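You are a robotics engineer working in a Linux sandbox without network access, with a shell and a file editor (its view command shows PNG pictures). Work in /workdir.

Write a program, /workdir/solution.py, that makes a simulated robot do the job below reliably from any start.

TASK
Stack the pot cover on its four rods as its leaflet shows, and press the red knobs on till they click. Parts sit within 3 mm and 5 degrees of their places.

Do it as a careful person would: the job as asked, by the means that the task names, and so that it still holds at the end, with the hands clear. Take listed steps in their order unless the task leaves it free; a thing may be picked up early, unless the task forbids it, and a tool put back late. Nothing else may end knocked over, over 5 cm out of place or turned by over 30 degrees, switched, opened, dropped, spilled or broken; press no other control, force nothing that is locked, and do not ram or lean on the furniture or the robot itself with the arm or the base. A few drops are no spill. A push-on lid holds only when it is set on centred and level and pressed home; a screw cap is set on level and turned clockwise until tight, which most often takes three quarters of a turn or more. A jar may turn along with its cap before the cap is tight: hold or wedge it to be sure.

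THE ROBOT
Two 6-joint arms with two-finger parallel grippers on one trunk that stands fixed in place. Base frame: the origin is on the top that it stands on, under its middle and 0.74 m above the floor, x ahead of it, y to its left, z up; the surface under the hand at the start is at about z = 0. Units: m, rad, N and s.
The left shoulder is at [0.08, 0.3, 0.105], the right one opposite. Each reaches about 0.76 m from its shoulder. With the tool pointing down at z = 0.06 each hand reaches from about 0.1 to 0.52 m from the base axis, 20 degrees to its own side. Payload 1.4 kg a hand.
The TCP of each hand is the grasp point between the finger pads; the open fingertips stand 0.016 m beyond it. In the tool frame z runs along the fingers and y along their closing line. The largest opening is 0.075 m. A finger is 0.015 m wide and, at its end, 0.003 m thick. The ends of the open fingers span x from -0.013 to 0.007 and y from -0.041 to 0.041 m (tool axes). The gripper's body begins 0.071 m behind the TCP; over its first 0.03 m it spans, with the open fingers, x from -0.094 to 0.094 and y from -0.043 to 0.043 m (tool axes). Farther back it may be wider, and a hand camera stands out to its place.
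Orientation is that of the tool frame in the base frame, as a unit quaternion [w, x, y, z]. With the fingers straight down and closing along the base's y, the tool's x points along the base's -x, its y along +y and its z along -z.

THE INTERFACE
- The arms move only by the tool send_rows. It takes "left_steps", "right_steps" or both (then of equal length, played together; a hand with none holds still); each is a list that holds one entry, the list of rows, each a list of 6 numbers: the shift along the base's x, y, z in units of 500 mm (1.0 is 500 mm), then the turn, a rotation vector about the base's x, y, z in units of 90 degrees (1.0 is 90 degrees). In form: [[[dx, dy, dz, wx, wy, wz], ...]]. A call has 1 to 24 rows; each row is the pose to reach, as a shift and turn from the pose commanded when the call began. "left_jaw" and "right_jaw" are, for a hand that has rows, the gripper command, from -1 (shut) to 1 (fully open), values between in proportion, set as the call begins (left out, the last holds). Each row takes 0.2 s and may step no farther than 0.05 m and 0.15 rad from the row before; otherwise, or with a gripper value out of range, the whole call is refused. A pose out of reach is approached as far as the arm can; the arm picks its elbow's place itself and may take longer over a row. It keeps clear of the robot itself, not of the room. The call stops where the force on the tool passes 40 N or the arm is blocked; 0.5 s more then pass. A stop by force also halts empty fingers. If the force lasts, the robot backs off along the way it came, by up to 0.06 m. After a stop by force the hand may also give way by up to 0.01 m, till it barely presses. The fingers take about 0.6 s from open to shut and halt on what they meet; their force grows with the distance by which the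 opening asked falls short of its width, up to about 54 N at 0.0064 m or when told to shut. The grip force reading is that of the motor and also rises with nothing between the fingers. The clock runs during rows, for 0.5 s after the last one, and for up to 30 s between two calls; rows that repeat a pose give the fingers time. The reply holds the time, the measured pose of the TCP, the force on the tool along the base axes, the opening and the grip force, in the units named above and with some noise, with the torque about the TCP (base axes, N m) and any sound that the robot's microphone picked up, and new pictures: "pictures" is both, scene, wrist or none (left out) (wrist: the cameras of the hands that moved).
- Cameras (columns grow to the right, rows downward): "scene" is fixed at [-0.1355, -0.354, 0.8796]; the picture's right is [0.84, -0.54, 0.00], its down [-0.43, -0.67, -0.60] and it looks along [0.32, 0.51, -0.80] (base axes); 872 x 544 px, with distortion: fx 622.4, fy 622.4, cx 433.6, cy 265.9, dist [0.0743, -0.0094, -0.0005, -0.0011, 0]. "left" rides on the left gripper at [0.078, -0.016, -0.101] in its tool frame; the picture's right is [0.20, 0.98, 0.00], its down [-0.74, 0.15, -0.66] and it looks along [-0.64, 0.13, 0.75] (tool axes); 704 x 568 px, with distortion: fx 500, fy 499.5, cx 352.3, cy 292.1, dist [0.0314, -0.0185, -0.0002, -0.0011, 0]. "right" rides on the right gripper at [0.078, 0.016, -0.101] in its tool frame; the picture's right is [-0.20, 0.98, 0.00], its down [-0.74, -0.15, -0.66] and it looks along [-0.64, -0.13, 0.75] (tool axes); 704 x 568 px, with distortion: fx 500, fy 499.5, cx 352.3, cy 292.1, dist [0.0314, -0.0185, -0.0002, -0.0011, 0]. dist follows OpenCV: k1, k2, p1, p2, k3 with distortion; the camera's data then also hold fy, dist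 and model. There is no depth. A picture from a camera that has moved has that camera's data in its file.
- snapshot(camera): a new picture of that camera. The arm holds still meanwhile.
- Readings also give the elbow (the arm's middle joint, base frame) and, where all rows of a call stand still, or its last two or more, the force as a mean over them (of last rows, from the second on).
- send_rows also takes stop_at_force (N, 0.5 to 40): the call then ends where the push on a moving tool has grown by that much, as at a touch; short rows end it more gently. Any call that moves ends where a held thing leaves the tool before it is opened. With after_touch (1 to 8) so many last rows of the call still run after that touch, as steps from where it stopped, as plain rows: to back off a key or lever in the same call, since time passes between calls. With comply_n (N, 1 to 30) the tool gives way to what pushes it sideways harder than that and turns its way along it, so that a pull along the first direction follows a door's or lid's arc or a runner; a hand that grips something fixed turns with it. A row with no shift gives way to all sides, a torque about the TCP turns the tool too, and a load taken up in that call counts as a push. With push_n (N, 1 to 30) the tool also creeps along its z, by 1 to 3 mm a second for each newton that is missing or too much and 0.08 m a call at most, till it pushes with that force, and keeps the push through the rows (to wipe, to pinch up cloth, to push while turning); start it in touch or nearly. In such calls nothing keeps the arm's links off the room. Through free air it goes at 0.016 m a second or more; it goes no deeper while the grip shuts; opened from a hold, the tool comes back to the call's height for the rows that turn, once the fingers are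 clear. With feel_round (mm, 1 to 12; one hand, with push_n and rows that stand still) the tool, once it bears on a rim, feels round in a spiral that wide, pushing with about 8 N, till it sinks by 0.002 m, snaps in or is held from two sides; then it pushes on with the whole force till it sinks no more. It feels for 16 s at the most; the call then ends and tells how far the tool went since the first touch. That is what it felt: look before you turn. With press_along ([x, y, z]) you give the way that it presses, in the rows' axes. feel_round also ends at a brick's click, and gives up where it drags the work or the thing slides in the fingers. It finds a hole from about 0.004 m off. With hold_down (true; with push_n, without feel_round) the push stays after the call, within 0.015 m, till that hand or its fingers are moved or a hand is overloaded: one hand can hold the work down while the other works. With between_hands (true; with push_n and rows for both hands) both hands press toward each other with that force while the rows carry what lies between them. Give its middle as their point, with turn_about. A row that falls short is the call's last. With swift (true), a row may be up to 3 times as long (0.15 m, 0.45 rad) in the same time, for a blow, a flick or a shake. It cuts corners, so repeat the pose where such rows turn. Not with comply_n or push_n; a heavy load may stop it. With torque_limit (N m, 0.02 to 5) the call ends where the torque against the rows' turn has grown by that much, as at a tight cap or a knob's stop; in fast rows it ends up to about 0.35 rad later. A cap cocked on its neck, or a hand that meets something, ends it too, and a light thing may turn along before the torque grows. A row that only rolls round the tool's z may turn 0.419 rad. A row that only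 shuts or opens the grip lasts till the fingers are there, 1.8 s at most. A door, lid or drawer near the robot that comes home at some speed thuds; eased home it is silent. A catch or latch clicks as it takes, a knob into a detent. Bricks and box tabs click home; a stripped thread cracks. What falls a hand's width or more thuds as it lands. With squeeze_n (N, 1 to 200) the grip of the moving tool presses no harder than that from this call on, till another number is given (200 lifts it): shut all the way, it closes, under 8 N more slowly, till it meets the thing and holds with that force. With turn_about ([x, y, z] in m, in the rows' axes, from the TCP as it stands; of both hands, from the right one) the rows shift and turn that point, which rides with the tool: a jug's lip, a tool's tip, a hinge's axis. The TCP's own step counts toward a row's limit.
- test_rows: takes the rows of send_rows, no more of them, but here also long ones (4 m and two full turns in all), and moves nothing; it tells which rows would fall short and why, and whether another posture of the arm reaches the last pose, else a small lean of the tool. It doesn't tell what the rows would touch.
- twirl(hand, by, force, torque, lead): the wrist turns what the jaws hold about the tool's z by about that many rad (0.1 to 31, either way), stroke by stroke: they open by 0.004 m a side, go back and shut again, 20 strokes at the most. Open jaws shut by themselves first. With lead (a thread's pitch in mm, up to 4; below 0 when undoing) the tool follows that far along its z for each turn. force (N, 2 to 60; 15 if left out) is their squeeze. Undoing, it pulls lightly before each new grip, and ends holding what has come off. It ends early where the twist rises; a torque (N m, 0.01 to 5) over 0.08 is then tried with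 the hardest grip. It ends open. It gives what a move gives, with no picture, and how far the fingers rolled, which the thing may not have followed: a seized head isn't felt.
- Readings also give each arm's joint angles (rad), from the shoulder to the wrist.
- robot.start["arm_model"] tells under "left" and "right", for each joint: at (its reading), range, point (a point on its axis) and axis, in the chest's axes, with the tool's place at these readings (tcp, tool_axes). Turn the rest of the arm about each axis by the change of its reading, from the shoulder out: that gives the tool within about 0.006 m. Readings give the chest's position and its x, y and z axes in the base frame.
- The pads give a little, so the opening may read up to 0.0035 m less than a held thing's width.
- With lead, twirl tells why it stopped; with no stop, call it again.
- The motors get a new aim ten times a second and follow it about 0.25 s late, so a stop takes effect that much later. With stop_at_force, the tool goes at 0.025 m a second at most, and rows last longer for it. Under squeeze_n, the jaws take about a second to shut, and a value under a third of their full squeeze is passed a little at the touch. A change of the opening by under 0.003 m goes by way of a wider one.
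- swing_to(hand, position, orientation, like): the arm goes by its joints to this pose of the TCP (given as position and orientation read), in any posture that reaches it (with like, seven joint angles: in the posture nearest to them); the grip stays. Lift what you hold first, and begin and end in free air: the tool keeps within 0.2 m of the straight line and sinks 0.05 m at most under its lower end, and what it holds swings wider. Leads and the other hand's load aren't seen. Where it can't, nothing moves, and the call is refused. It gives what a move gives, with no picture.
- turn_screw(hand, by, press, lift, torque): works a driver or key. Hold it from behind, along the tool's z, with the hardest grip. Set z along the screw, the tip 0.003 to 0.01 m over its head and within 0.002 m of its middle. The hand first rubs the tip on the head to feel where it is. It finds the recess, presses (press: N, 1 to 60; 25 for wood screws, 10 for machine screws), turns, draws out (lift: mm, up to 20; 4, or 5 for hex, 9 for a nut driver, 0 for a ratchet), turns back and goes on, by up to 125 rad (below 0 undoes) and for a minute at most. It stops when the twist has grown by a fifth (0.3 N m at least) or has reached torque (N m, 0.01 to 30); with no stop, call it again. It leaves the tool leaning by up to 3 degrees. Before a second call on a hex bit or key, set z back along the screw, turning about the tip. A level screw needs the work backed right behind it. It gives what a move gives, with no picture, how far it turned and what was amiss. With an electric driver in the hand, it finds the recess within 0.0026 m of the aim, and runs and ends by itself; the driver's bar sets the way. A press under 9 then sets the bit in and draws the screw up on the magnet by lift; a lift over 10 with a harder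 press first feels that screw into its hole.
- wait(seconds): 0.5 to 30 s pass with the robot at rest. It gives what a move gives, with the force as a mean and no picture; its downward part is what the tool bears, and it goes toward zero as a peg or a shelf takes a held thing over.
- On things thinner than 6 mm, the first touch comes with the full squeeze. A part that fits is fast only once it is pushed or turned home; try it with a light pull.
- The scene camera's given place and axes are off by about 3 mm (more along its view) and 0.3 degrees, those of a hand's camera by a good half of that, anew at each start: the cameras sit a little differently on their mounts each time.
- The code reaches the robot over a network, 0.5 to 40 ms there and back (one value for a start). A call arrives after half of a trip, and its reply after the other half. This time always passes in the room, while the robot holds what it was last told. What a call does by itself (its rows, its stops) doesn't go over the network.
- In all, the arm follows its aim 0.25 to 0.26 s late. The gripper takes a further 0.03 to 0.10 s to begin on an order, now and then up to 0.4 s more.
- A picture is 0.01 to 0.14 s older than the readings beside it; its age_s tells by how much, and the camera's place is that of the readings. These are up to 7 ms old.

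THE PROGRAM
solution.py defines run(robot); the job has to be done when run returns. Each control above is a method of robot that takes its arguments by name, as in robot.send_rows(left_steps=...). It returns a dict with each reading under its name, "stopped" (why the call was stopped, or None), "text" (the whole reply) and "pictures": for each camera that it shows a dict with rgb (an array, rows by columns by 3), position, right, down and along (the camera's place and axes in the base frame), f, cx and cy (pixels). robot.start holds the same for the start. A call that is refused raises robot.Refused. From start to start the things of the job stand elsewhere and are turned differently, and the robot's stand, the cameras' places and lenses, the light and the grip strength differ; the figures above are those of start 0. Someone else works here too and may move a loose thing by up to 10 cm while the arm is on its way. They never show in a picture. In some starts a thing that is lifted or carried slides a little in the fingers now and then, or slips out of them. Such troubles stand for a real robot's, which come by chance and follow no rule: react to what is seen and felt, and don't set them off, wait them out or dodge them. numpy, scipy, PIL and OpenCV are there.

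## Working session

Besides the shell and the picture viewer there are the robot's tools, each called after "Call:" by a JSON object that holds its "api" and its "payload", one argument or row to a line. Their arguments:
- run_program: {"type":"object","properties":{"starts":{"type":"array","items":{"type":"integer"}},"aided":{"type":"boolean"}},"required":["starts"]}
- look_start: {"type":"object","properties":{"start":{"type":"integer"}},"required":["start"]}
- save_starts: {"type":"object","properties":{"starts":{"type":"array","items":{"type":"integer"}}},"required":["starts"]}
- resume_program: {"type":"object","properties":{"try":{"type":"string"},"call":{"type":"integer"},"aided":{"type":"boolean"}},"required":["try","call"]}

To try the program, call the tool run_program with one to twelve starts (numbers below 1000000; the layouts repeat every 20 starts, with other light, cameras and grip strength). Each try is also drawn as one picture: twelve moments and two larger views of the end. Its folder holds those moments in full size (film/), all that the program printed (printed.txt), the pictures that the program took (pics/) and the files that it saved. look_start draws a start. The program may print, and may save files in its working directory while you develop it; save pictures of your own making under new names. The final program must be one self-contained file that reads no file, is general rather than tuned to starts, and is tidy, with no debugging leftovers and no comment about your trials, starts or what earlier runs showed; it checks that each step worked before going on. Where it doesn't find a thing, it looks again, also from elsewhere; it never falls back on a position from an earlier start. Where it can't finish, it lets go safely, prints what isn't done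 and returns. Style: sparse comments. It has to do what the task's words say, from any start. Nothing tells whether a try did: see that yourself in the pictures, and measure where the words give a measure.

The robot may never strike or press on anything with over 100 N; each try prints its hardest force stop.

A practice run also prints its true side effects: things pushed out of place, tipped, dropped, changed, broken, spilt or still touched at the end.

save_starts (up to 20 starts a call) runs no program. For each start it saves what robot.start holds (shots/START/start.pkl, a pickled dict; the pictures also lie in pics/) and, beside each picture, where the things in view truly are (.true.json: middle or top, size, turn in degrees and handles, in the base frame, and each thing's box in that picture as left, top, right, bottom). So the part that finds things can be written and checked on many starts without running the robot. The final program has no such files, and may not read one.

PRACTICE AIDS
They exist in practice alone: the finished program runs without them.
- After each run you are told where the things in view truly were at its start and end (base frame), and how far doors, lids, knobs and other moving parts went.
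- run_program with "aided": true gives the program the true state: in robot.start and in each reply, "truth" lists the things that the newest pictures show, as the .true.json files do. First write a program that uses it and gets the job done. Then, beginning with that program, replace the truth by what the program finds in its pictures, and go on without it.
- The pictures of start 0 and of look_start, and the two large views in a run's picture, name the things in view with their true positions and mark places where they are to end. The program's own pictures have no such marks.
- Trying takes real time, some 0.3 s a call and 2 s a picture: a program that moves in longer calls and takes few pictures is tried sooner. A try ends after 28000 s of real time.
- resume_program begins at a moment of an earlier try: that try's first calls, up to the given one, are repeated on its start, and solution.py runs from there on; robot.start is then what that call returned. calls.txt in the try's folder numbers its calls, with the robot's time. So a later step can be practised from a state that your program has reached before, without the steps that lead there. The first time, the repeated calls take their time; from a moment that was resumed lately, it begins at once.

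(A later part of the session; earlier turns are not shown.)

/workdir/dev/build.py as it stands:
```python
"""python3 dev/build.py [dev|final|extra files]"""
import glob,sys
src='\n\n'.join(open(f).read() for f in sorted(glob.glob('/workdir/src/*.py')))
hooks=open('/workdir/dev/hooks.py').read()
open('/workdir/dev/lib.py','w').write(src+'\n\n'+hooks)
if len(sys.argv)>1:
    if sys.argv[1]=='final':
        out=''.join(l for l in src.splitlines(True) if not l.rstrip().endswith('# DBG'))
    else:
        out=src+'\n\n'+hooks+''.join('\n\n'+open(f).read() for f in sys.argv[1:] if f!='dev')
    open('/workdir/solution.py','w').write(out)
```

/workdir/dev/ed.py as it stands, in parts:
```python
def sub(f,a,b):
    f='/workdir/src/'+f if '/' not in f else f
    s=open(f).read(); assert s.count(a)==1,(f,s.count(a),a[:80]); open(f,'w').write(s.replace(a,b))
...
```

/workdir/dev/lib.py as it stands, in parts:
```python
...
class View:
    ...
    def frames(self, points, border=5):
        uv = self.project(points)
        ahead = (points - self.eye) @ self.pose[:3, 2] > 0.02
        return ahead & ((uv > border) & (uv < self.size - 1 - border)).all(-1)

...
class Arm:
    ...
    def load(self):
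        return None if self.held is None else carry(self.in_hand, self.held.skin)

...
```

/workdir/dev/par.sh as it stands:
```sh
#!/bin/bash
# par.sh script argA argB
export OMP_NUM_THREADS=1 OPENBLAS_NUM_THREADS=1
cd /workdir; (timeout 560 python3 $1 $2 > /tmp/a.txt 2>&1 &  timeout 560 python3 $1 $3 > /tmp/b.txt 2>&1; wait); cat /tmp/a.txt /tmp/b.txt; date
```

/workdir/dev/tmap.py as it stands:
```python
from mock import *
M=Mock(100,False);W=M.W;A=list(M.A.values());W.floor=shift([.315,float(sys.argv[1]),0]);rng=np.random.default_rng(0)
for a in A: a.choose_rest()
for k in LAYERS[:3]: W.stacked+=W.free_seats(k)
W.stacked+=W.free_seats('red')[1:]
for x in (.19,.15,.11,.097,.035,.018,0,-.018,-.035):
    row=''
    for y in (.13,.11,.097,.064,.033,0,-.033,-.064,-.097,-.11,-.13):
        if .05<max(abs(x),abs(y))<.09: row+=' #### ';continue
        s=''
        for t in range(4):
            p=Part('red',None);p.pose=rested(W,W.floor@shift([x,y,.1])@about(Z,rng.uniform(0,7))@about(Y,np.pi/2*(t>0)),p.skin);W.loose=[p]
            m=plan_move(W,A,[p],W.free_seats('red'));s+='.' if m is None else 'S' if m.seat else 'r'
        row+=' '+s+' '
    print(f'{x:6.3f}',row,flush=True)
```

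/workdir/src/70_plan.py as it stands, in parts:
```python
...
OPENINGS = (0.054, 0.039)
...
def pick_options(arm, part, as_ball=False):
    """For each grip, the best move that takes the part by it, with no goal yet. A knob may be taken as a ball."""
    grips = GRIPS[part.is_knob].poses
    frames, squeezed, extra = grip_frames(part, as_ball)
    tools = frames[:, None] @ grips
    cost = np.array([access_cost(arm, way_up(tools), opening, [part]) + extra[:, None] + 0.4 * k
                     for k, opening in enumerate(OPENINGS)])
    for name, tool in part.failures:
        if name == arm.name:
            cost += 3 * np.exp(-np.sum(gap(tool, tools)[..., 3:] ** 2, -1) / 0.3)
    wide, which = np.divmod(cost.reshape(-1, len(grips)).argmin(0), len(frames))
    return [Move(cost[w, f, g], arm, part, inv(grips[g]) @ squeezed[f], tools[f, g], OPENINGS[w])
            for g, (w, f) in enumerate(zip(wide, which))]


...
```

```bash
cd /workdir && python3 - <<'E'
import sys; sys.path.insert(0,'dev')
from ed import *
sub('70_plan.py','''    tools = frames[:, None] @ grips
''','''    tools, openings = frames[:, None] @ grips, (0.039, 0.033) if as_ball else OPENINGS
''')
sub('70_plan.py','''for k, opening in enumerate(OPENINGS)])''','''for k, opening in enumerate(openings)])''')
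sub('70_plan.py','''tools[f, g], OPENINGS[w])''','''tools[f, g], openings[w])''')
E
python3 dev/build.py; sed -i "s/for x in (.19,.15,.11,.097,.035,.018,0,-.018,-.035)/for x in (.035,.025,.015,0,-.015,-.025,-.035)/; s/for y in (.13,.11,.097,.064,.033,0,-.033,-.064,-.097,-.11,-.13)/for y in (.045,.033,.017,0,-.017,-.033,-.045)/; s/range(4)/range(2)/" dev/tmap.py; bash dev/par.sh dev/tmap.py -0.15 0.05
```

```text
 0.035  ..  ..  ..  ..  ..  ..  .. 
 0.025  ..  ..  rr  rr  rr  ..  .. 
 0.015  ..  ..  rr  rr  rr  ..  .. 
 0.000  ..  ..  rr  rr  rr  rr  .. 
-0.015  ..  ..  ..  rr  ..  ..  .. 
-0.025  ..  ..  ..  ..  ..  ..  .. 
-0.035  ..  ..  ..  ..  ..  ..  .. 
 0.035  ..  ..  ..  ..  ..  ..  .. 
 0.025  ..  ..  rr  rr  rr  ..  .. 
 0.015  ..  ..  rr  rr  rr  ..  .. 
 0.000  ..  rr  rr  rr  rr  ..  .. 
-0.015  ..  ..  ..  rr  ..  ..  .. 
-0.025  ..  ..  ..  ..  ..  ..  .. 
-0.035  ..  ..  ..  ..  ..  ..  .. 
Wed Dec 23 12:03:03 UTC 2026
```

```bash
cd /workdir && cat > /tmp/t.py <<'E'
import pickle,glob,numpy as np
ex=[]
for d in sorted(glob.glob('/workdir/runs/0[01][89012]_*')):
    try: st,log,views=pickle.load(open(d+'/log.pkl','rb'))
    except Exception: continue
    F=views[0]['floor'][:2,3];t0=None;prev=None
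    for name,kw,r,_ in log:
        if name!='send_rows': continue
        n='left' if 'left_steps' in kw else 'right';p=np.array(r[n+'_position']);w=r[n+'_gripper_width']
        if kw.get(n+'_jaw')==-1 and w>.02: t0=r['time_s'];knob=w<.026;rows=0;track=[];p0=p
        elif t0 is not None:
            R=np.array(kw[n+'_steps'][0])
            if r['stopped'] and 'left the tool' in r['stopped']: print(d[-11:],'SLIP knob' if knob else 'SLIP slat',round(r['time_s']-t0,1),rows,r['stopped'][:20],(p-p0).round(3));t0=None
            elif kw.get(n+'_jaw',-1)>-1:
                t0=None
                if knob: ex.append(np.r_[np.abs(np.array(track)[:40,:2]-F).max(1)<.05,np.zeros(40)][:40])
            else: track+=list(prev+R[:,:3]*.5);rows+=len(R)
        prev=p
print(len(ex),np.mean(ex,0).round(2))
E
python3 /tmp/t.py
```

```text
011_start37 SLIP slat 3.6 5 stopped in row 8 (le [-0.118 -0.083  0.091]
012_start26 SLIP slat 3.5 5 stopped in row 7 (ri [ 0.128 -0.062  0.169]
012_start26 SLIP slat 2.1 0 stopped in row 5 (ri [-0.002  0.003  0.045]
75 [0.   0.   0.   0.   0.   0.   0.   0.   0.   0.   0.01 0.08 0.08 0.13
 0.11 0.13 0.11 0.11 0.12 0.08 0.05 0.05 0.04 0.   0.   0.   0.01 0.03
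 0.03 0.03 0.03 0.04 0.04 0.04 0.04 0.04 0.05 0.04 0.04 0.04]
```

```bash
cd /workdir && python3 dev/build.py dev && bash dev/par.sh dev/mock.py "[4,2,201]" "[14,6,202]"
```

```text
4 10 sim 309 cpu 30 pics 68 [] []
2 10 sim 309 cpu 33 pics 68 [] []
201 10 sim 414 cpu 44 pics 83 ['touch -4'] ['the white slat has left the fingers.']
14 10 sim 325 cpu 34 pics 71 [] []
6 10 sim 344 cpu 47 pics 71 ['touch -4'] []
202 10 sim 367 cpu 50 pics 76 ['touch -5'] ['the blue slat has left the fingers.']
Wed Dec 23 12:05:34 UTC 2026
```

Call:
{"api": "run_program", "payload": {
  "starts": [22,32,35,38,39,40,48,51,56,47,44,57],
  "aided": true
}}

```text
start 22: the program ran to its end; ended at 487 s after 240 calls; force stops 0; side effects: none; picture: runs/014_start22/film.png
truly, at the start (base frame, m): yellow slat middle [0.477, 0.127, 0.027], turned 89.0 degrees; yellow slat middle [0.395, -0.14, 0.027], turned 0.0 degrees; blue slat middle [0.179, 0.18, 0.015], turned -93.0 degrees; blue slat middle [0.236, -0.025, 0.027], turned -124.0 degrees; white slat middle [0.395, 0.31, 0.027], turned 0.0 degrees; white slat middle [0.395, -0.075, 0.027], turned 0.0 degrees; post knob middle [0.426, 0.146, 0.026], turned -53.0 degrees; post knob middle [0.156, 0.347, 0.014], turned -112.0 degrees; post knob middle [0.241, -0.201, 0.026], turned 105.0 degrees; post knob middle [0.393, -0.22, 0.026], turned 89.0 degrees; slat board middle [0.36, 0.15, 0.01], turned -90.0 degrees; pot cover floor middle [0.315, 0.15, 0.071], turned -90.0 degrees; pot cover leaflet middle [0.65, 0.085, 0.133], turned -90.0 degrees
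truly, at the end (base frame, m): yellow slat middle [0.251, 0.149, 0.043], turned 90.0 degrees; yellow slat middle [0.38, 0.149, 0.043], turned -90.0 degrees; blue slat middle [0.315, 0.087, 0.073], turned 0.0 degrees; blue slat middle [0.315, 0.215, 0.073], turned 0.0 degrees; white slat middle [0.251, 0.15, 0.103], turned -90.0 degrees; white slat middle [0.379, 0.149, 0.103], turned -90.0 degrees; post knob middle [0.251, 0.086, 0.132], turned -140.0 degrees; post knob middle [0.379, 0.214, 0.132], turned -75.0 degrees; post knob middle [0.379, 0.086, 0.132], turned 88.0 degrees; post knob middle [0.251, 0.214, 0.132], turned 151.0 degrees; pot cover floor middle [0.315, 0.15, 0.071], turned -90.0 degrees; slat board middle [0.36, 0.15, 0.01], turned -90.0 degrees
Trouble: the blue slat has left the fingers.
Trouble: the left arm stopped in row 1 (left hand): the held thing left the tool; the commanded pose is now the measured one.
The pot cover is stacked.
real 902 waiting 675 sim 487 calls 240 views 71

start 32: the program ran to its end; ended at 473 s after 252 calls; force stops 0; side effects: none; picture: runs/014_start32/film.png
truly, at the start (base frame, m): yellow slat middle [0.178, -0.039, 0.015], turned 92.0 degrees; yellow slat middle [0.462, -0.489, 0.027], turned -135.0 degrees; blue slat middle [0.458, 0.044, 0.027], turned -94.0 degrees; blue slat middle [0.427, -0.321, 0.027], turned 137.0 degrees; white slat middle [0.213, 0.181, 0.027], turned -177.0 degrees; white slat middle [0.247, -0.351, 0.027], turned -73.0 degrees; post knob middle [0.145, 0.114, 0.013], turned 171.0 degrees; post knob middle [0.174, -0.214, 0.014], turned -169.0 degrees; post knob middle [0.345, -0.494, 0.026], turned -47.0 degrees; post knob middle [0.166, -0.154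, 0.014], turned 106.0 degrees; slat board middle [0.36, -0.15, 0.01], turned -90.0 degrees; pot cover floor middle [0.315, -0.15, 0.071], turned -90.0 degrees; pot cover leaflet middle [0.642, -0.174, 0.133], turned -90.0 degrees
truly, at the end (base frame, m): yellow slat middle [0.379, -0.15, 0.043], turned 90.0 degrees; yellow slat middle [0.251, -0.149, 0.043], turned -90.0 degrees; blue slat middle [0.315, -0.086, 0.073], turned -180.0 degrees; blue slat middle [0.315, -0.214, 0.073], turned -180.0 degrees; white slat middle [0.379, -0.149, 0.103], turned -90.0 degrees; white slat middle [0.25, -0.151, 0.103], turned 90.0 degrees; post knob middle [0.379, -0.086, 0.132], turned -128.0 degrees; post knob middle [0.379, -0.214, 0.132], turned -37.0 degrees; post knob middle [0.251, -0.086, 0.132], turned 87.0 degrees; post knob middle [0.251, -0.214, 0.132], turned 10.0 degrees; pot cover floor middle [0.315, -0.15, 0.071], turned -90.0 degrees; slat board middle [0.36, -0.15, 0.01], turned -90.0 degrees
Trouble: the white slat does not seem to be home.
The pot cover is stacked.
real 839 waiting 645 sim 473 calls 252 views 72

start 35: the program ran to its end; ended at 700 s after 366 calls; force stops 0; side effects: none; picture: runs/014_start35/film.png
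truly, at the start (base frame, m): yellow slat middle [0.174, 0.458, 0.023], turned -122.0 degrees; yellow slat middle [0.434, -0.224, 0.027], turned -115.0 degrees; blue slat middle [0.353, 0.497, 0.027], turned 25.0 degrees; blue slat middle [0.278, -0.171, 0.027], turned 10.0 degrees; white slat middle [0.337, -0.012, 0.027], turned -7.0 degrees; white slat middle [0.434, -0.102, 0.027], turned -175.0 degrees; post knob middle [0.414, 0.313, 0.026], turned -101.0 degrees; post knob middle [0.332, 0.329, 0.026], turned 116.0 degrees; post knob middle [0.161, -0.089, 0.014], turned 176.0 degrees; slat board middle [0.36, 0.15, 0.01], turned -90.0 degrees; pot cover floor middle [0.315, 0.15, 0.071], turned -90.0 degrees; pot cover leaflet middle [0.631, 0.184, 0.133], turned -90.0 degrees
truly, at the end (base frame, m): yellow slat middle [0.396, 0.188, 0.052], turned 112.0 degrees; yellow slat middle [0.278, 0.14, 0.044], turned -69.0 degrees; blue slat middle [0.311, 0.223, 0.078], turned 21.0 degrees; blue slat middle [0.408, 0.031, 0.026], turned 22.0 degrees; white slat middle [0.275, 0.14, 0.101], turned -68.0 degrees; white slat middle [0.363, 0.137, 0.049], turned -74.0 degrees; post knob middle [0.291, 0.022, 0.025], turned -135.0 degrees; post knob middle [0.305, -0.002, 0.025], turned -72.0 degrees; post knob middle [0.25, 0.087, 0.026], turned 159.0 degrees; post knob middle [0.457, 0.019, 0.026], turned 87.0 degrees; pot cover floor middle [0.335, 0.164, 0.076], turned -68.0 degrees; slat board middle [0.36, 0.15, 0.01], turned -90.0 degrees
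Trouble: the left arm fell short.
Trouble: the left arm fell short.
Trouble: the white slat has shifted too far in the fingers.
Trouble: the knob does not seem to be home.
Trouble: the knob does not seem to be home.
Trouble: the knob does not seem to be home.
Trouble: the fingers met something on their way to the knob.
Trouble: the knob is not where it was seen.
Trouble: no way was found to bring a knob to its place.
Trouble: the fingers met something on their way to the knob.
Trouble: the fingers met something on their way to the knob.
Trouble: the fingers met something on their way to the knob.
Trouble: the fingers met something on their way to the knob.
Trouble: the fingers met something on their way to the knob.
Not done: still to be put on: knob, knob, knob, knob.
real 1243 waiting 959 sim 700 calls 366 views 111

start 38: the program ran to its end; ended at 449 s after 249 calls; force stops 0; side effects: none; picture: runs/014_start38/film.png
truly, at the start (base frame, m): yellow slat middle [0.395, 0.175, 0.027], turned 0.0 degrees; yellow slat middle [0.166, -0.128, 0.022], turned -120.0 degrees; blue slat middle [0.302, 0.286, 0.027], turned -155.0 degrees; blue slat middle [0.468, -0.275, 0.027], turned -100.0 degrees; white slat middle [0.484, 0.041, 0.027], turned 96.0 degrees; white slat middle [0.311, -0.424, 0.027], turned -164.0 degrees; post knob middle [0.163, 0.155, 0.014], turned 100.0 degrees; post knob middle [0.416, 0.249, 0.026], turned -4.0 degrees; post knob middle [0.165, 0.113, 0.013], turned -30.0 degrees; post knob middle [0.285, -0.354, 0.026], turned 87.0 degrees; slat board middle [0.36, -0.05, 0.01], turned -90.0 degrees; pot cover floor middle [0.315, -0.05, 0.071], turned -90.0 degrees; pot cover leaflet middle [0.638, -0.038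, 0.133], turned -92.0 degrees
truly, at the end (base frame, m): yellow slat middle [0.38, -0.05, 0.043], turned -90.0 degrees; yellow slat middle [0.251, -0.05, 0.043], turned -90.0 degrees; blue slat middle [0.315, 0.014, 0.073], turned 180.0 degrees; blue slat middle [0.315, -0.113, 0.073], turned 180.0 degrees; white slat middle [0.379, -0.05, 0.103], turned 90.0 degrees; white slat middle [0.252, -0.05, 0.103], turned -90.0 degrees; post knob middle [0.379, 0.014, 0.132], turned -174.0 degrees; post knob middle [0.251, 0.014, 0.132], turned -90.0 degrees; post knob middle [0.379, -0.114, 0.132], turned -157.0 degrees; post knob middle [0.251, -0.114, 0.132], turned 177.0 degrees
The pot cover is stacked.
real 822 waiting 637 sim 449 calls 249 views 72

start 39: the program ran to its end; ended at 529 s after 275 calls; force stops 0; side effects: none; picture: runs/014_start39/film.png
truly, at the start (base frame, m): yellow slat middle [0.441, 0.235, 0.027], turned -121.0 degrees; yellow slat middle [0.196, -0.284, 0.027], turned 120.0 degrees; blue slat middle [0.296, 0.296, 0.027], turned -149.0 degrees; blue slat middle [0.382, -0.359, 0.027], turned -7.0 degrees; white slat middle [0.42, 0.093, 0.027], turned 20.0 degrees; white slat middle [0.369, -0.219, 0.027], turned 126.0 degrees; post knob middle [0.125, 0.184, 0.013], turned 82.0 degrees; post knob middle [0.183, -0.142, 0.018], turned -6.0 degrees; post knob middle [0.457, -0.101, 0.026], turned 147.0 degrees; post knob middle [0.205, -0.023, 0.026], turned 18.0 degrees; slat board middle [0.36, -0.05, 0.01], turned -90.0 degrees; pot cover floor middle [0.315, -0.05, 0.071], turned -90.0 degrees; pot cover leaflet middle [0.646, -0.099, 0.133], turned -88.0 degrees
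truly, at the end (base frame, m): yellow slat middle [0.379, -0.049, 0.043], turned 90.0 degrees; yellow slat middle [0.252, -0.049, 0.043], turned -90.0 degrees; blue slat middle [0.315, 0.014, 0.073], turned 180.0 degrees; blue slat middle [0.315, -0.114, 0.073], turned 0.0 degrees; white slat middle [0.38, -0.049, 0.103], turned 90.0 degrees; white slat middle [0.252, -0.049, 0.103], turned -90.0 degrees; post knob middle [0.379, 0.014, 0.132], turned 28.0 degrees; post knob middle [0.379, -0.114, 0.132], turned -59.0 degrees; post knob middle [0.251, 0.014, 0.132], turned 149.0 degrees; post knob middle [0.251, -0.114, 0.132], turned 138.0 degrees; pot cover floor middle [0.315, -0.05, 0.071], turned -90.0 degrees
Trouble: the yellow slat is no longer where it was seen.
Trouble: the yellow slat is not where it was seen.
The pot cover is stacked.
real 939 waiting 708 sim 529 calls 275 views 79

start 40: the program ran to its end; ended at 512 s after 262 calls; force stops 0; side effects: none; picture: runs/014_start40/film.png
truly, at the start (base frame, m): yellow slat middle [0.337, 0.317, 0.027], turned -137.0 degrees; yellow slat middle [0.434, -0.162, 0.027], turned -10.0 degrees; blue slat middle [0.44, 0.449, 0.027], turned -175.0 degrees; blue slat middle [0.156, -0.073, 0.023], turned -162.0 degrees; white slat middle [0.142, 0.444, 0.014], turned -75.0 degrees; white slat middle [0.228, -0.197, 0.027], turned 179.0 degrees; post knob middle [0.343, 0.528, 0.026], turned 127.0 degrees; post knob middle [0.204, 0.092, 0.026], turned 9.0 degrees; post knob middle [0.133, 0.003, 0.012], turned 141.0 degrees; slat board middle [0.36, 0.15, 0.01], turned -90.0 degrees; pot cover floor middle [0.315, 0.15, 0.071], turned -90.0 degrees; pot cover leaflet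 middle [0.632, 0.117, 0.133], turned -90.0 degrees
truly, at the end (base frame, m): yellow slat middle [0.38, 0.149, 0.043], turned 90.0 degrees; yellow slat middle [0.251, 0.15, 0.043], turned 90.0 degrees; blue slat middle [0.315, 0.214, 0.073], turned -180.0 degrees; blue slat middle [0.316, 0.086, 0.073], turned 0.0 degrees; white slat middle [0.379, 0.149, 0.103], turned 90.0 degrees; white slat middle [0.251, 0.15, 0.103], turned 90.0 degrees; post knob middle [0.251, 0.086, 0.132], turned 5.0 degrees; post knob middle [0.379, 0.214, 0.132], turned -90.0 degrees; post knob middle [0.251, 0.214, 0.132], turned -23.0 degrees; post knob middle [0.379, 0.086, 0.132], turned -129.0 degrees; pot cover floor middle [0.315, 0.15, 0.071], turned -90.0 degrees; slat board middle [0.36, 0.15, 0.01], turned -90.0 degrees
Trouble: the place for the knob does not suit any more.
The pot cover is stacked.
real 970 waiting 728 sim 512 calls 262 views 78

start 48: the program ran to its end; ended at 564 s after 331 calls; force stops 0; side effects: none; picture: runs/014_start48/film.png
truly, at the start (base frame, m): yellow slat middle [0.201, 0.069, 0.027], turned -84.0 degrees; yellow slat middle [0.449, -0.493, 0.027], turned 138.0 degrees; blue slat middle [0.455, 0.197, 0.027], turned -44.0 degrees; blue slat middle [0.395, -0.31, 0.027], turned 0.0 degrees; white slat middle [0.456, -0.1, 0.027], turned -107.0 degrees; white slat middle [0.395, -0.375, 0.027], turned 0.0 degrees; post knob middle [0.303, 0.091, 0.026], turned 10.0 degrees; post knob middle [0.402, -0.261, 0.026], turned -157.0 degrees; post knob middle [0.201, -0.338, 0.026], turned -133.0 degrees; post knob middle [0.252, -0.347, 0.026], turned 104.0 degrees; slat board middle [0.36, -0.15, 0.01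], turned -90.0 degrees; pot cover floor middle [0.315, -0.15, 0.071], turned -90.0 degrees; pot cover leaflet middle [0.636, -0.123, 0.133], turned -89.0 degrees
truly, at the end (base frame, m): yellow slat middle [0.25, -0.149, 0.043], turned -90.0 degrees; yellow slat middle [0.377, -0.15, 0.043], turned -90.0 degrees; blue slat middle [0.313, -0.084, 0.073], turned 0.0 degrees; blue slat middle [0.313, -0.213, 0.073], turned 0.0 degrees; white slat middle [0.378, -0.15, 0.103], turned -90.0 degrees; white slat middle [0.251, -0.148, 0.103], turned 90.0 degrees; post knob middle [0.25, -0.213, 0.132], turned -12.0 degrees; post knob middle [0.378, -0.085, 0.132], turned -135.0 degrees; post knob middle [0.378, -0.213, 0.132], turned 178.0 degrees; post knob middle [0.25, -0.085, 0.132], turned -138.0 degrees; pot cover floor middle [0.314, -0.149, 0.071], turned -90.0 degrees; slat board middle [0.36, -0.15, 0.01], turned -90.0 degrees
Trouble: the blue slat does not seem to be home.
The pot cover is stacked.
real 1133 waiting 873 sim 564 calls 331 views 93

start 51: the program ran to its end; ended at 476 s after 253 calls; force stops 0; side effects: none; picture: runs/014_start51/film.png
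truly, at the start (base frame, m): yellow slat middle [0.414, 0.225, 0.027], turned -167.0 degrees; yellow slat middle [0.202, -0.155, 0.027], turned -23.0 degrees; blue slat middle [0.303, 0.404, 0.027], turned 86.0 degrees; blue slat middle [0.485, -0.078, 0.027], turned -79.0 degrees; white slat middle [0.47, 0.405, 0.027], turned -135.0 degrees; white slat middle [0.315, -0.301, 0.027], turned 9.0 degrees; post knob middle [0.249, 0.388, 0.026], turned -132.0 degrees; post knob middle [0.455, 0.136, 0.026], turned -56.0 degrees; post knob middle [0.176, 0.155, 0.014], turned -58.0 degrees; post knob middle [0.171, -0.088, 0.013], turned 102.0 degrees; slat board middle [0.36, 0.05, 0.01], turned -90.0 degrees; pot cover floor middle [0.315, 0.05, 0.071], turned -90.0 degrees; pot cover leaflet middle [0.639, 0.047, 0.133], turned -90.0 degrees
truly, at the end (base frame, m): yellow slat middle [0.251, 0.051, 0.043], turned 90.0 degrees; yellow slat middle [0.379, 0.051, 0.043], turned -90.0 degrees; blue slat middle [0.315, 0.115, 0.073], turned 0.0 degrees; blue slat middle [0.315, -0.013, 0.073], turned 180.0 degrees; white slat middle [0.251, 0.05, 0.103], turned 90.0 degrees; white slat middle [0.38, 0.05, 0.103], turned 90.0 degrees; post knob middle [0.251, -0.014, 0.132], turned 98.0 degrees; post knob middle [0.251, 0.114, 0.132], turned -125.0 degrees; post knob middle [0.379, 0.114, 0.132], turned -178.0 degrees; post knob middle [0.379, -0.014, 0.132], turned -104.0 degrees; pot cover floor middle [0.315, 0.05, 0.071], turned -90.0 degrees
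Trouble: the white slat is not where it was seen.
The pot cover is stacked.
real 889 waiting 695 sim 476 calls 253 views 74

start 56: the program ran to its end; ended at 409 s after 229 calls; force stops 0; side effects: none; picture: runs/014_start56/film.png
truly, at the start (base frame, m): yellow slat middle [0.395, 0.225, 0.027], turned 0.0 degrees; yellow slat middle [0.384, -0.25, 0.027], turned 171.0 degrees; blue slat middle [0.382, 0.335, 0.027], turned 62.0 degrees; blue slat middle [0.462, -0.045, 0.027], turned 88.0 degrees; white slat middle [0.166, 0.173, 0.015], turned -76.0 degrees; white slat middle [0.423, -0.378, 0.027], turned 27.0 degrees; post knob middle [0.468, 0.298, 0.026], turned -103.0 degrees; post knob middle [0.26, 0.331, 0.026], turned -70.0 degrees; post knob middle [0.274, -0.32, 0.026], turned -111.0 degrees; post knob middle [0.166, -0.237, 0.014], turned -154.0 degrees; slat board middle [0.36, 0.0, 0.01], turned -90.0 degrees; pot cover floor middle [0.315, 0.0, 0.071], turned -90.0 degrees; pot cover leaflet middle [0.646, 0.003, 0.133], turned -88.0 degrees
truly, at the end (base frame, m): yellow slat middle [0.251, 0.001, 0.043], turned -90.0 degrees; yellow slat middle [0.38, -0.001, 0.043], turned -90.0 degrees; blue slat middle [0.314, 0.064, 0.073], turned 0.0 degrees; blue slat middle [0.315, -0.065, 0.073], turned 0.0 degrees; white slat middle [0.379, 0.0, 0.103], turned -90.0 degrees; white slat middle [0.251, 0.0, 0.103], turned 90.0 degrees; post knob middle [0.251, 0.064, 0.132], turned 159.0 degrees; post knob middle [0.379, 0.064, 0.132], turned 166.0 degrees; post knob middle [0.251, -0.064, 0.132], turned 11.0 degrees; post knob middle [0.379, -0.064, 0.132], turned 143.0 degrees
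The pot cover is stacked.
real 740 waiting 551 sim 409 calls 229 views 68

start 47: the program ran to its end; ended at 436 s after 239 calls; force stops 0; side effects: none; picture: runs/014_start47/film.png
truly, at the start (base frame, m): yellow slat middle [0.212, 0.394, 0.027], turned -11.0 degrees; yellow slat middle [0.374, -0.104, 0.027], turned 7.0 degrees; blue slat middle [0.244, 0.531, 0.027], turned -69.0 degrees; blue slat middle [0.167, 0.132, 0.022], turned 120.0 degrees; white slat middle [0.418, 0.39, 0.027], turned 179.0 degrees; white slat middle [0.445, -0.016, 0.027], turned 12.0 degrees; post knob middle [0.169, 0.511, 0.014], turned 116.0 degrees; post knob middle [0.45, 0.18, 0.026], turned -76.0 degrees; post knob middle [0.209, -0.011, 0.026], turned -154.0 degrees; slat board middle [0.36, 0.25, 0.01], turned -90.0 degrees; pot cover floor middle [0.315, 0.25, 0.071], turned -90.0 degrees; pot cover leaflet middle [0.642, 0.27, 0.133], turned -91.0 degrees
truly, at the end (base frame, m): yellow slat middle [0.379, 0.25, 0.043], turned -90.0 degrees; yellow slat middle [0.251, 0.249, 0.043], turned -90.0 degrees; blue slat middle [0.315, 0.314, 0.073], turned 180.0 degrees; blue slat middle [0.315, 0.186, 0.073], turned 180.0 degrees; white slat middle [0.379, 0.25, 0.103], turned 90.0 degrees; white slat middle [0.251, 0.25, 0.103], turned -90.0 degrees; post knob middle [0.379, 0.314, 0.132], turned 109.0 degrees; post knob middle [0.251, 0.314, 0.132], turned -107.0 degrees; post knob middle [0.251, 0.186, 0.132], turned -168.0 degrees; post knob middle [0.379, 0.186, 0.132], turned 80.0 degrees; pot cover floor middle [0.315, 0.25, 0.071], turned -90.0 degrees; slat board middle [0.36, 0.25, 0.01], turned -90.0 degrees
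The pot cover is stacked.
real 806 waiting 597 sim 436 calls 239 views 71

start 44: the program ran to its end; ended at 505 s after 278 calls; force stops 0; side effects: none; picture: runs/014_start44/film.png
truly, at the start (base frame, m): yellow slat middle [0.395, 0.175, 0.027], turned 0.0 degrees; yellow slat middle [0.417, -0.442, 0.024], turned 170.0 degrees; blue slat middle [0.401, 0.087, 0.027], turned 21.0 degrees; blue slat middle [0.241, -0.352, 0.027], turned -8.0 degrees; white slat middle [0.401, 0.326, 0.027], turned -146.0 degrees; white slat middle [0.317, -0.202, 0.027], turned 5.0 degrees; post knob middle [0.165, 0.116, 0.014], turned -67.0 degrees; post knob middle [0.155, 0.298, 0.013], turned 155.0 degrees; post knob middle [0.461, -0.138, 0.026], turned 179.0 degrees; slat board middle [0.36, -0.05, 0.01], turned -90.0 degrees; pot cover floor middle [0.315, -0.05, 0.071], turned -90.0 degrees; pot cover leaflet middle [0.638, -0.07, 0.133], turned -89.0 degrees
truly, at the end (base frame, m): yellow slat middle [0.379, -0.05, 0.043], turned -90.0 degrees; yellow slat middle [0.251, -0.051, 0.043], turned -90.0 degrees; blue slat middle [0.315, 0.014, 0.073], turned 0.0 degrees; blue slat middle [0.316, -0.115, 0.073], turned 0.0 degrees; white slat middle [0.378, -0.05, 0.103], turned 90.0 degrees; white slat middle [0.251, -0.05, 0.103], turned 90.0 degrees; post knob middle [0.379, 0.014, 0.132], turned 26.0 degrees; post knob middle [0.251, -0.115, 0.132], turned 50.0 degrees; post knob middle [0.379, -0.114, 0.132], turned 168.0 degrees; pot cover floor middle [0.315, -0.05, 0.071], turned -90.0 degrees; slat board middle [0.36, -0.05, 0.01], turned -90.0 degrees
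Trouble: the white slat does not seem to be home.
Trouble: the knob is no longer where it was seen.
Trouble: the grip missed the knob.
The pot cover is stacked.
real 892 waiting 705 sim 505 calls 278 views 80

start 57: the program ran to its end; ended at 539 s after 288 calls; force stops 0; side effects: none; picture: runs/014_start57/film.png
truly, at the start (base frame, m): yellow slat middle [0.461, 0.134, 0.027], turned 100.0 degrees; yellow slat middle [0.415, -0.501, 0.027], turned -102.0 degrees; blue slat middle [0.336, 0.181, 0.027], turned -24.0 degrees; blue slat middle [0.395, -0.31, 0.027], turned 0.0 degrees; white slat middle [0.395, 0.01, 0.027], turned 0.0 degrees; white slat middle [0.172, -0.466, 0.023], turned -121.0 degrees; post knob middle [0.129, -0.034, 0.012], turned 49.0 degrees; post knob middle [0.168, 0.087, 0.014], turned -156.0 degrees; post knob middle [0.287, -0.486, 0.026], turned -83.0 degrees; post knob middle [0.184, -0.334, 0.014], turned 27.0 degrees; slat board middle [0.36, -0.15, 0.01], turned -90.0 degrees; pot cover floor middle [0.315, -0.15, 0.071], turned -90.0 degrees; pot cover leaflet middle [0.641, -0.12, 0.133], turned -92.0 degrees
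truly, at the end (base frame, m): yellow slat middle [0.379, -0.15, 0.043], turned 90.0 degrees; yellow slat middle [0.251, -0.151, 0.043], turned 90.0 degrees; blue slat middle [0.316, -0.086, 0.073], turned 0.0 degrees; blue slat middle [0.316, -0.214, 0.073], turned 0.0 degrees; white slat middle [0.25, -0.15, 0.103], turned -90.0 degrees; white slat middle [0.378, -0.151, 0.103], turned 90.0 degrees; post knob middle [0.379, -0.214, 0.132], turned 92.0 degrees; post knob middle [0.379, -0.086, 0.132], turned -76.0 degrees; post knob middle [0.251, -0.086, 0.132], turned 54.0 degrees; post knob middle [0.251, -0.214, 0.132], turned -38.0 degrees; pot cover floor middle [0.315, -0.15, 0.071], turned -90.0 degrees; slat board middle [0.36, -0.15, 0.01], turned -90.0 degrees
Trouble: the knob has left the fingers.
The pot cover is stacked.
real 971 waiting 747 sim 539 calls 288 views 79
```

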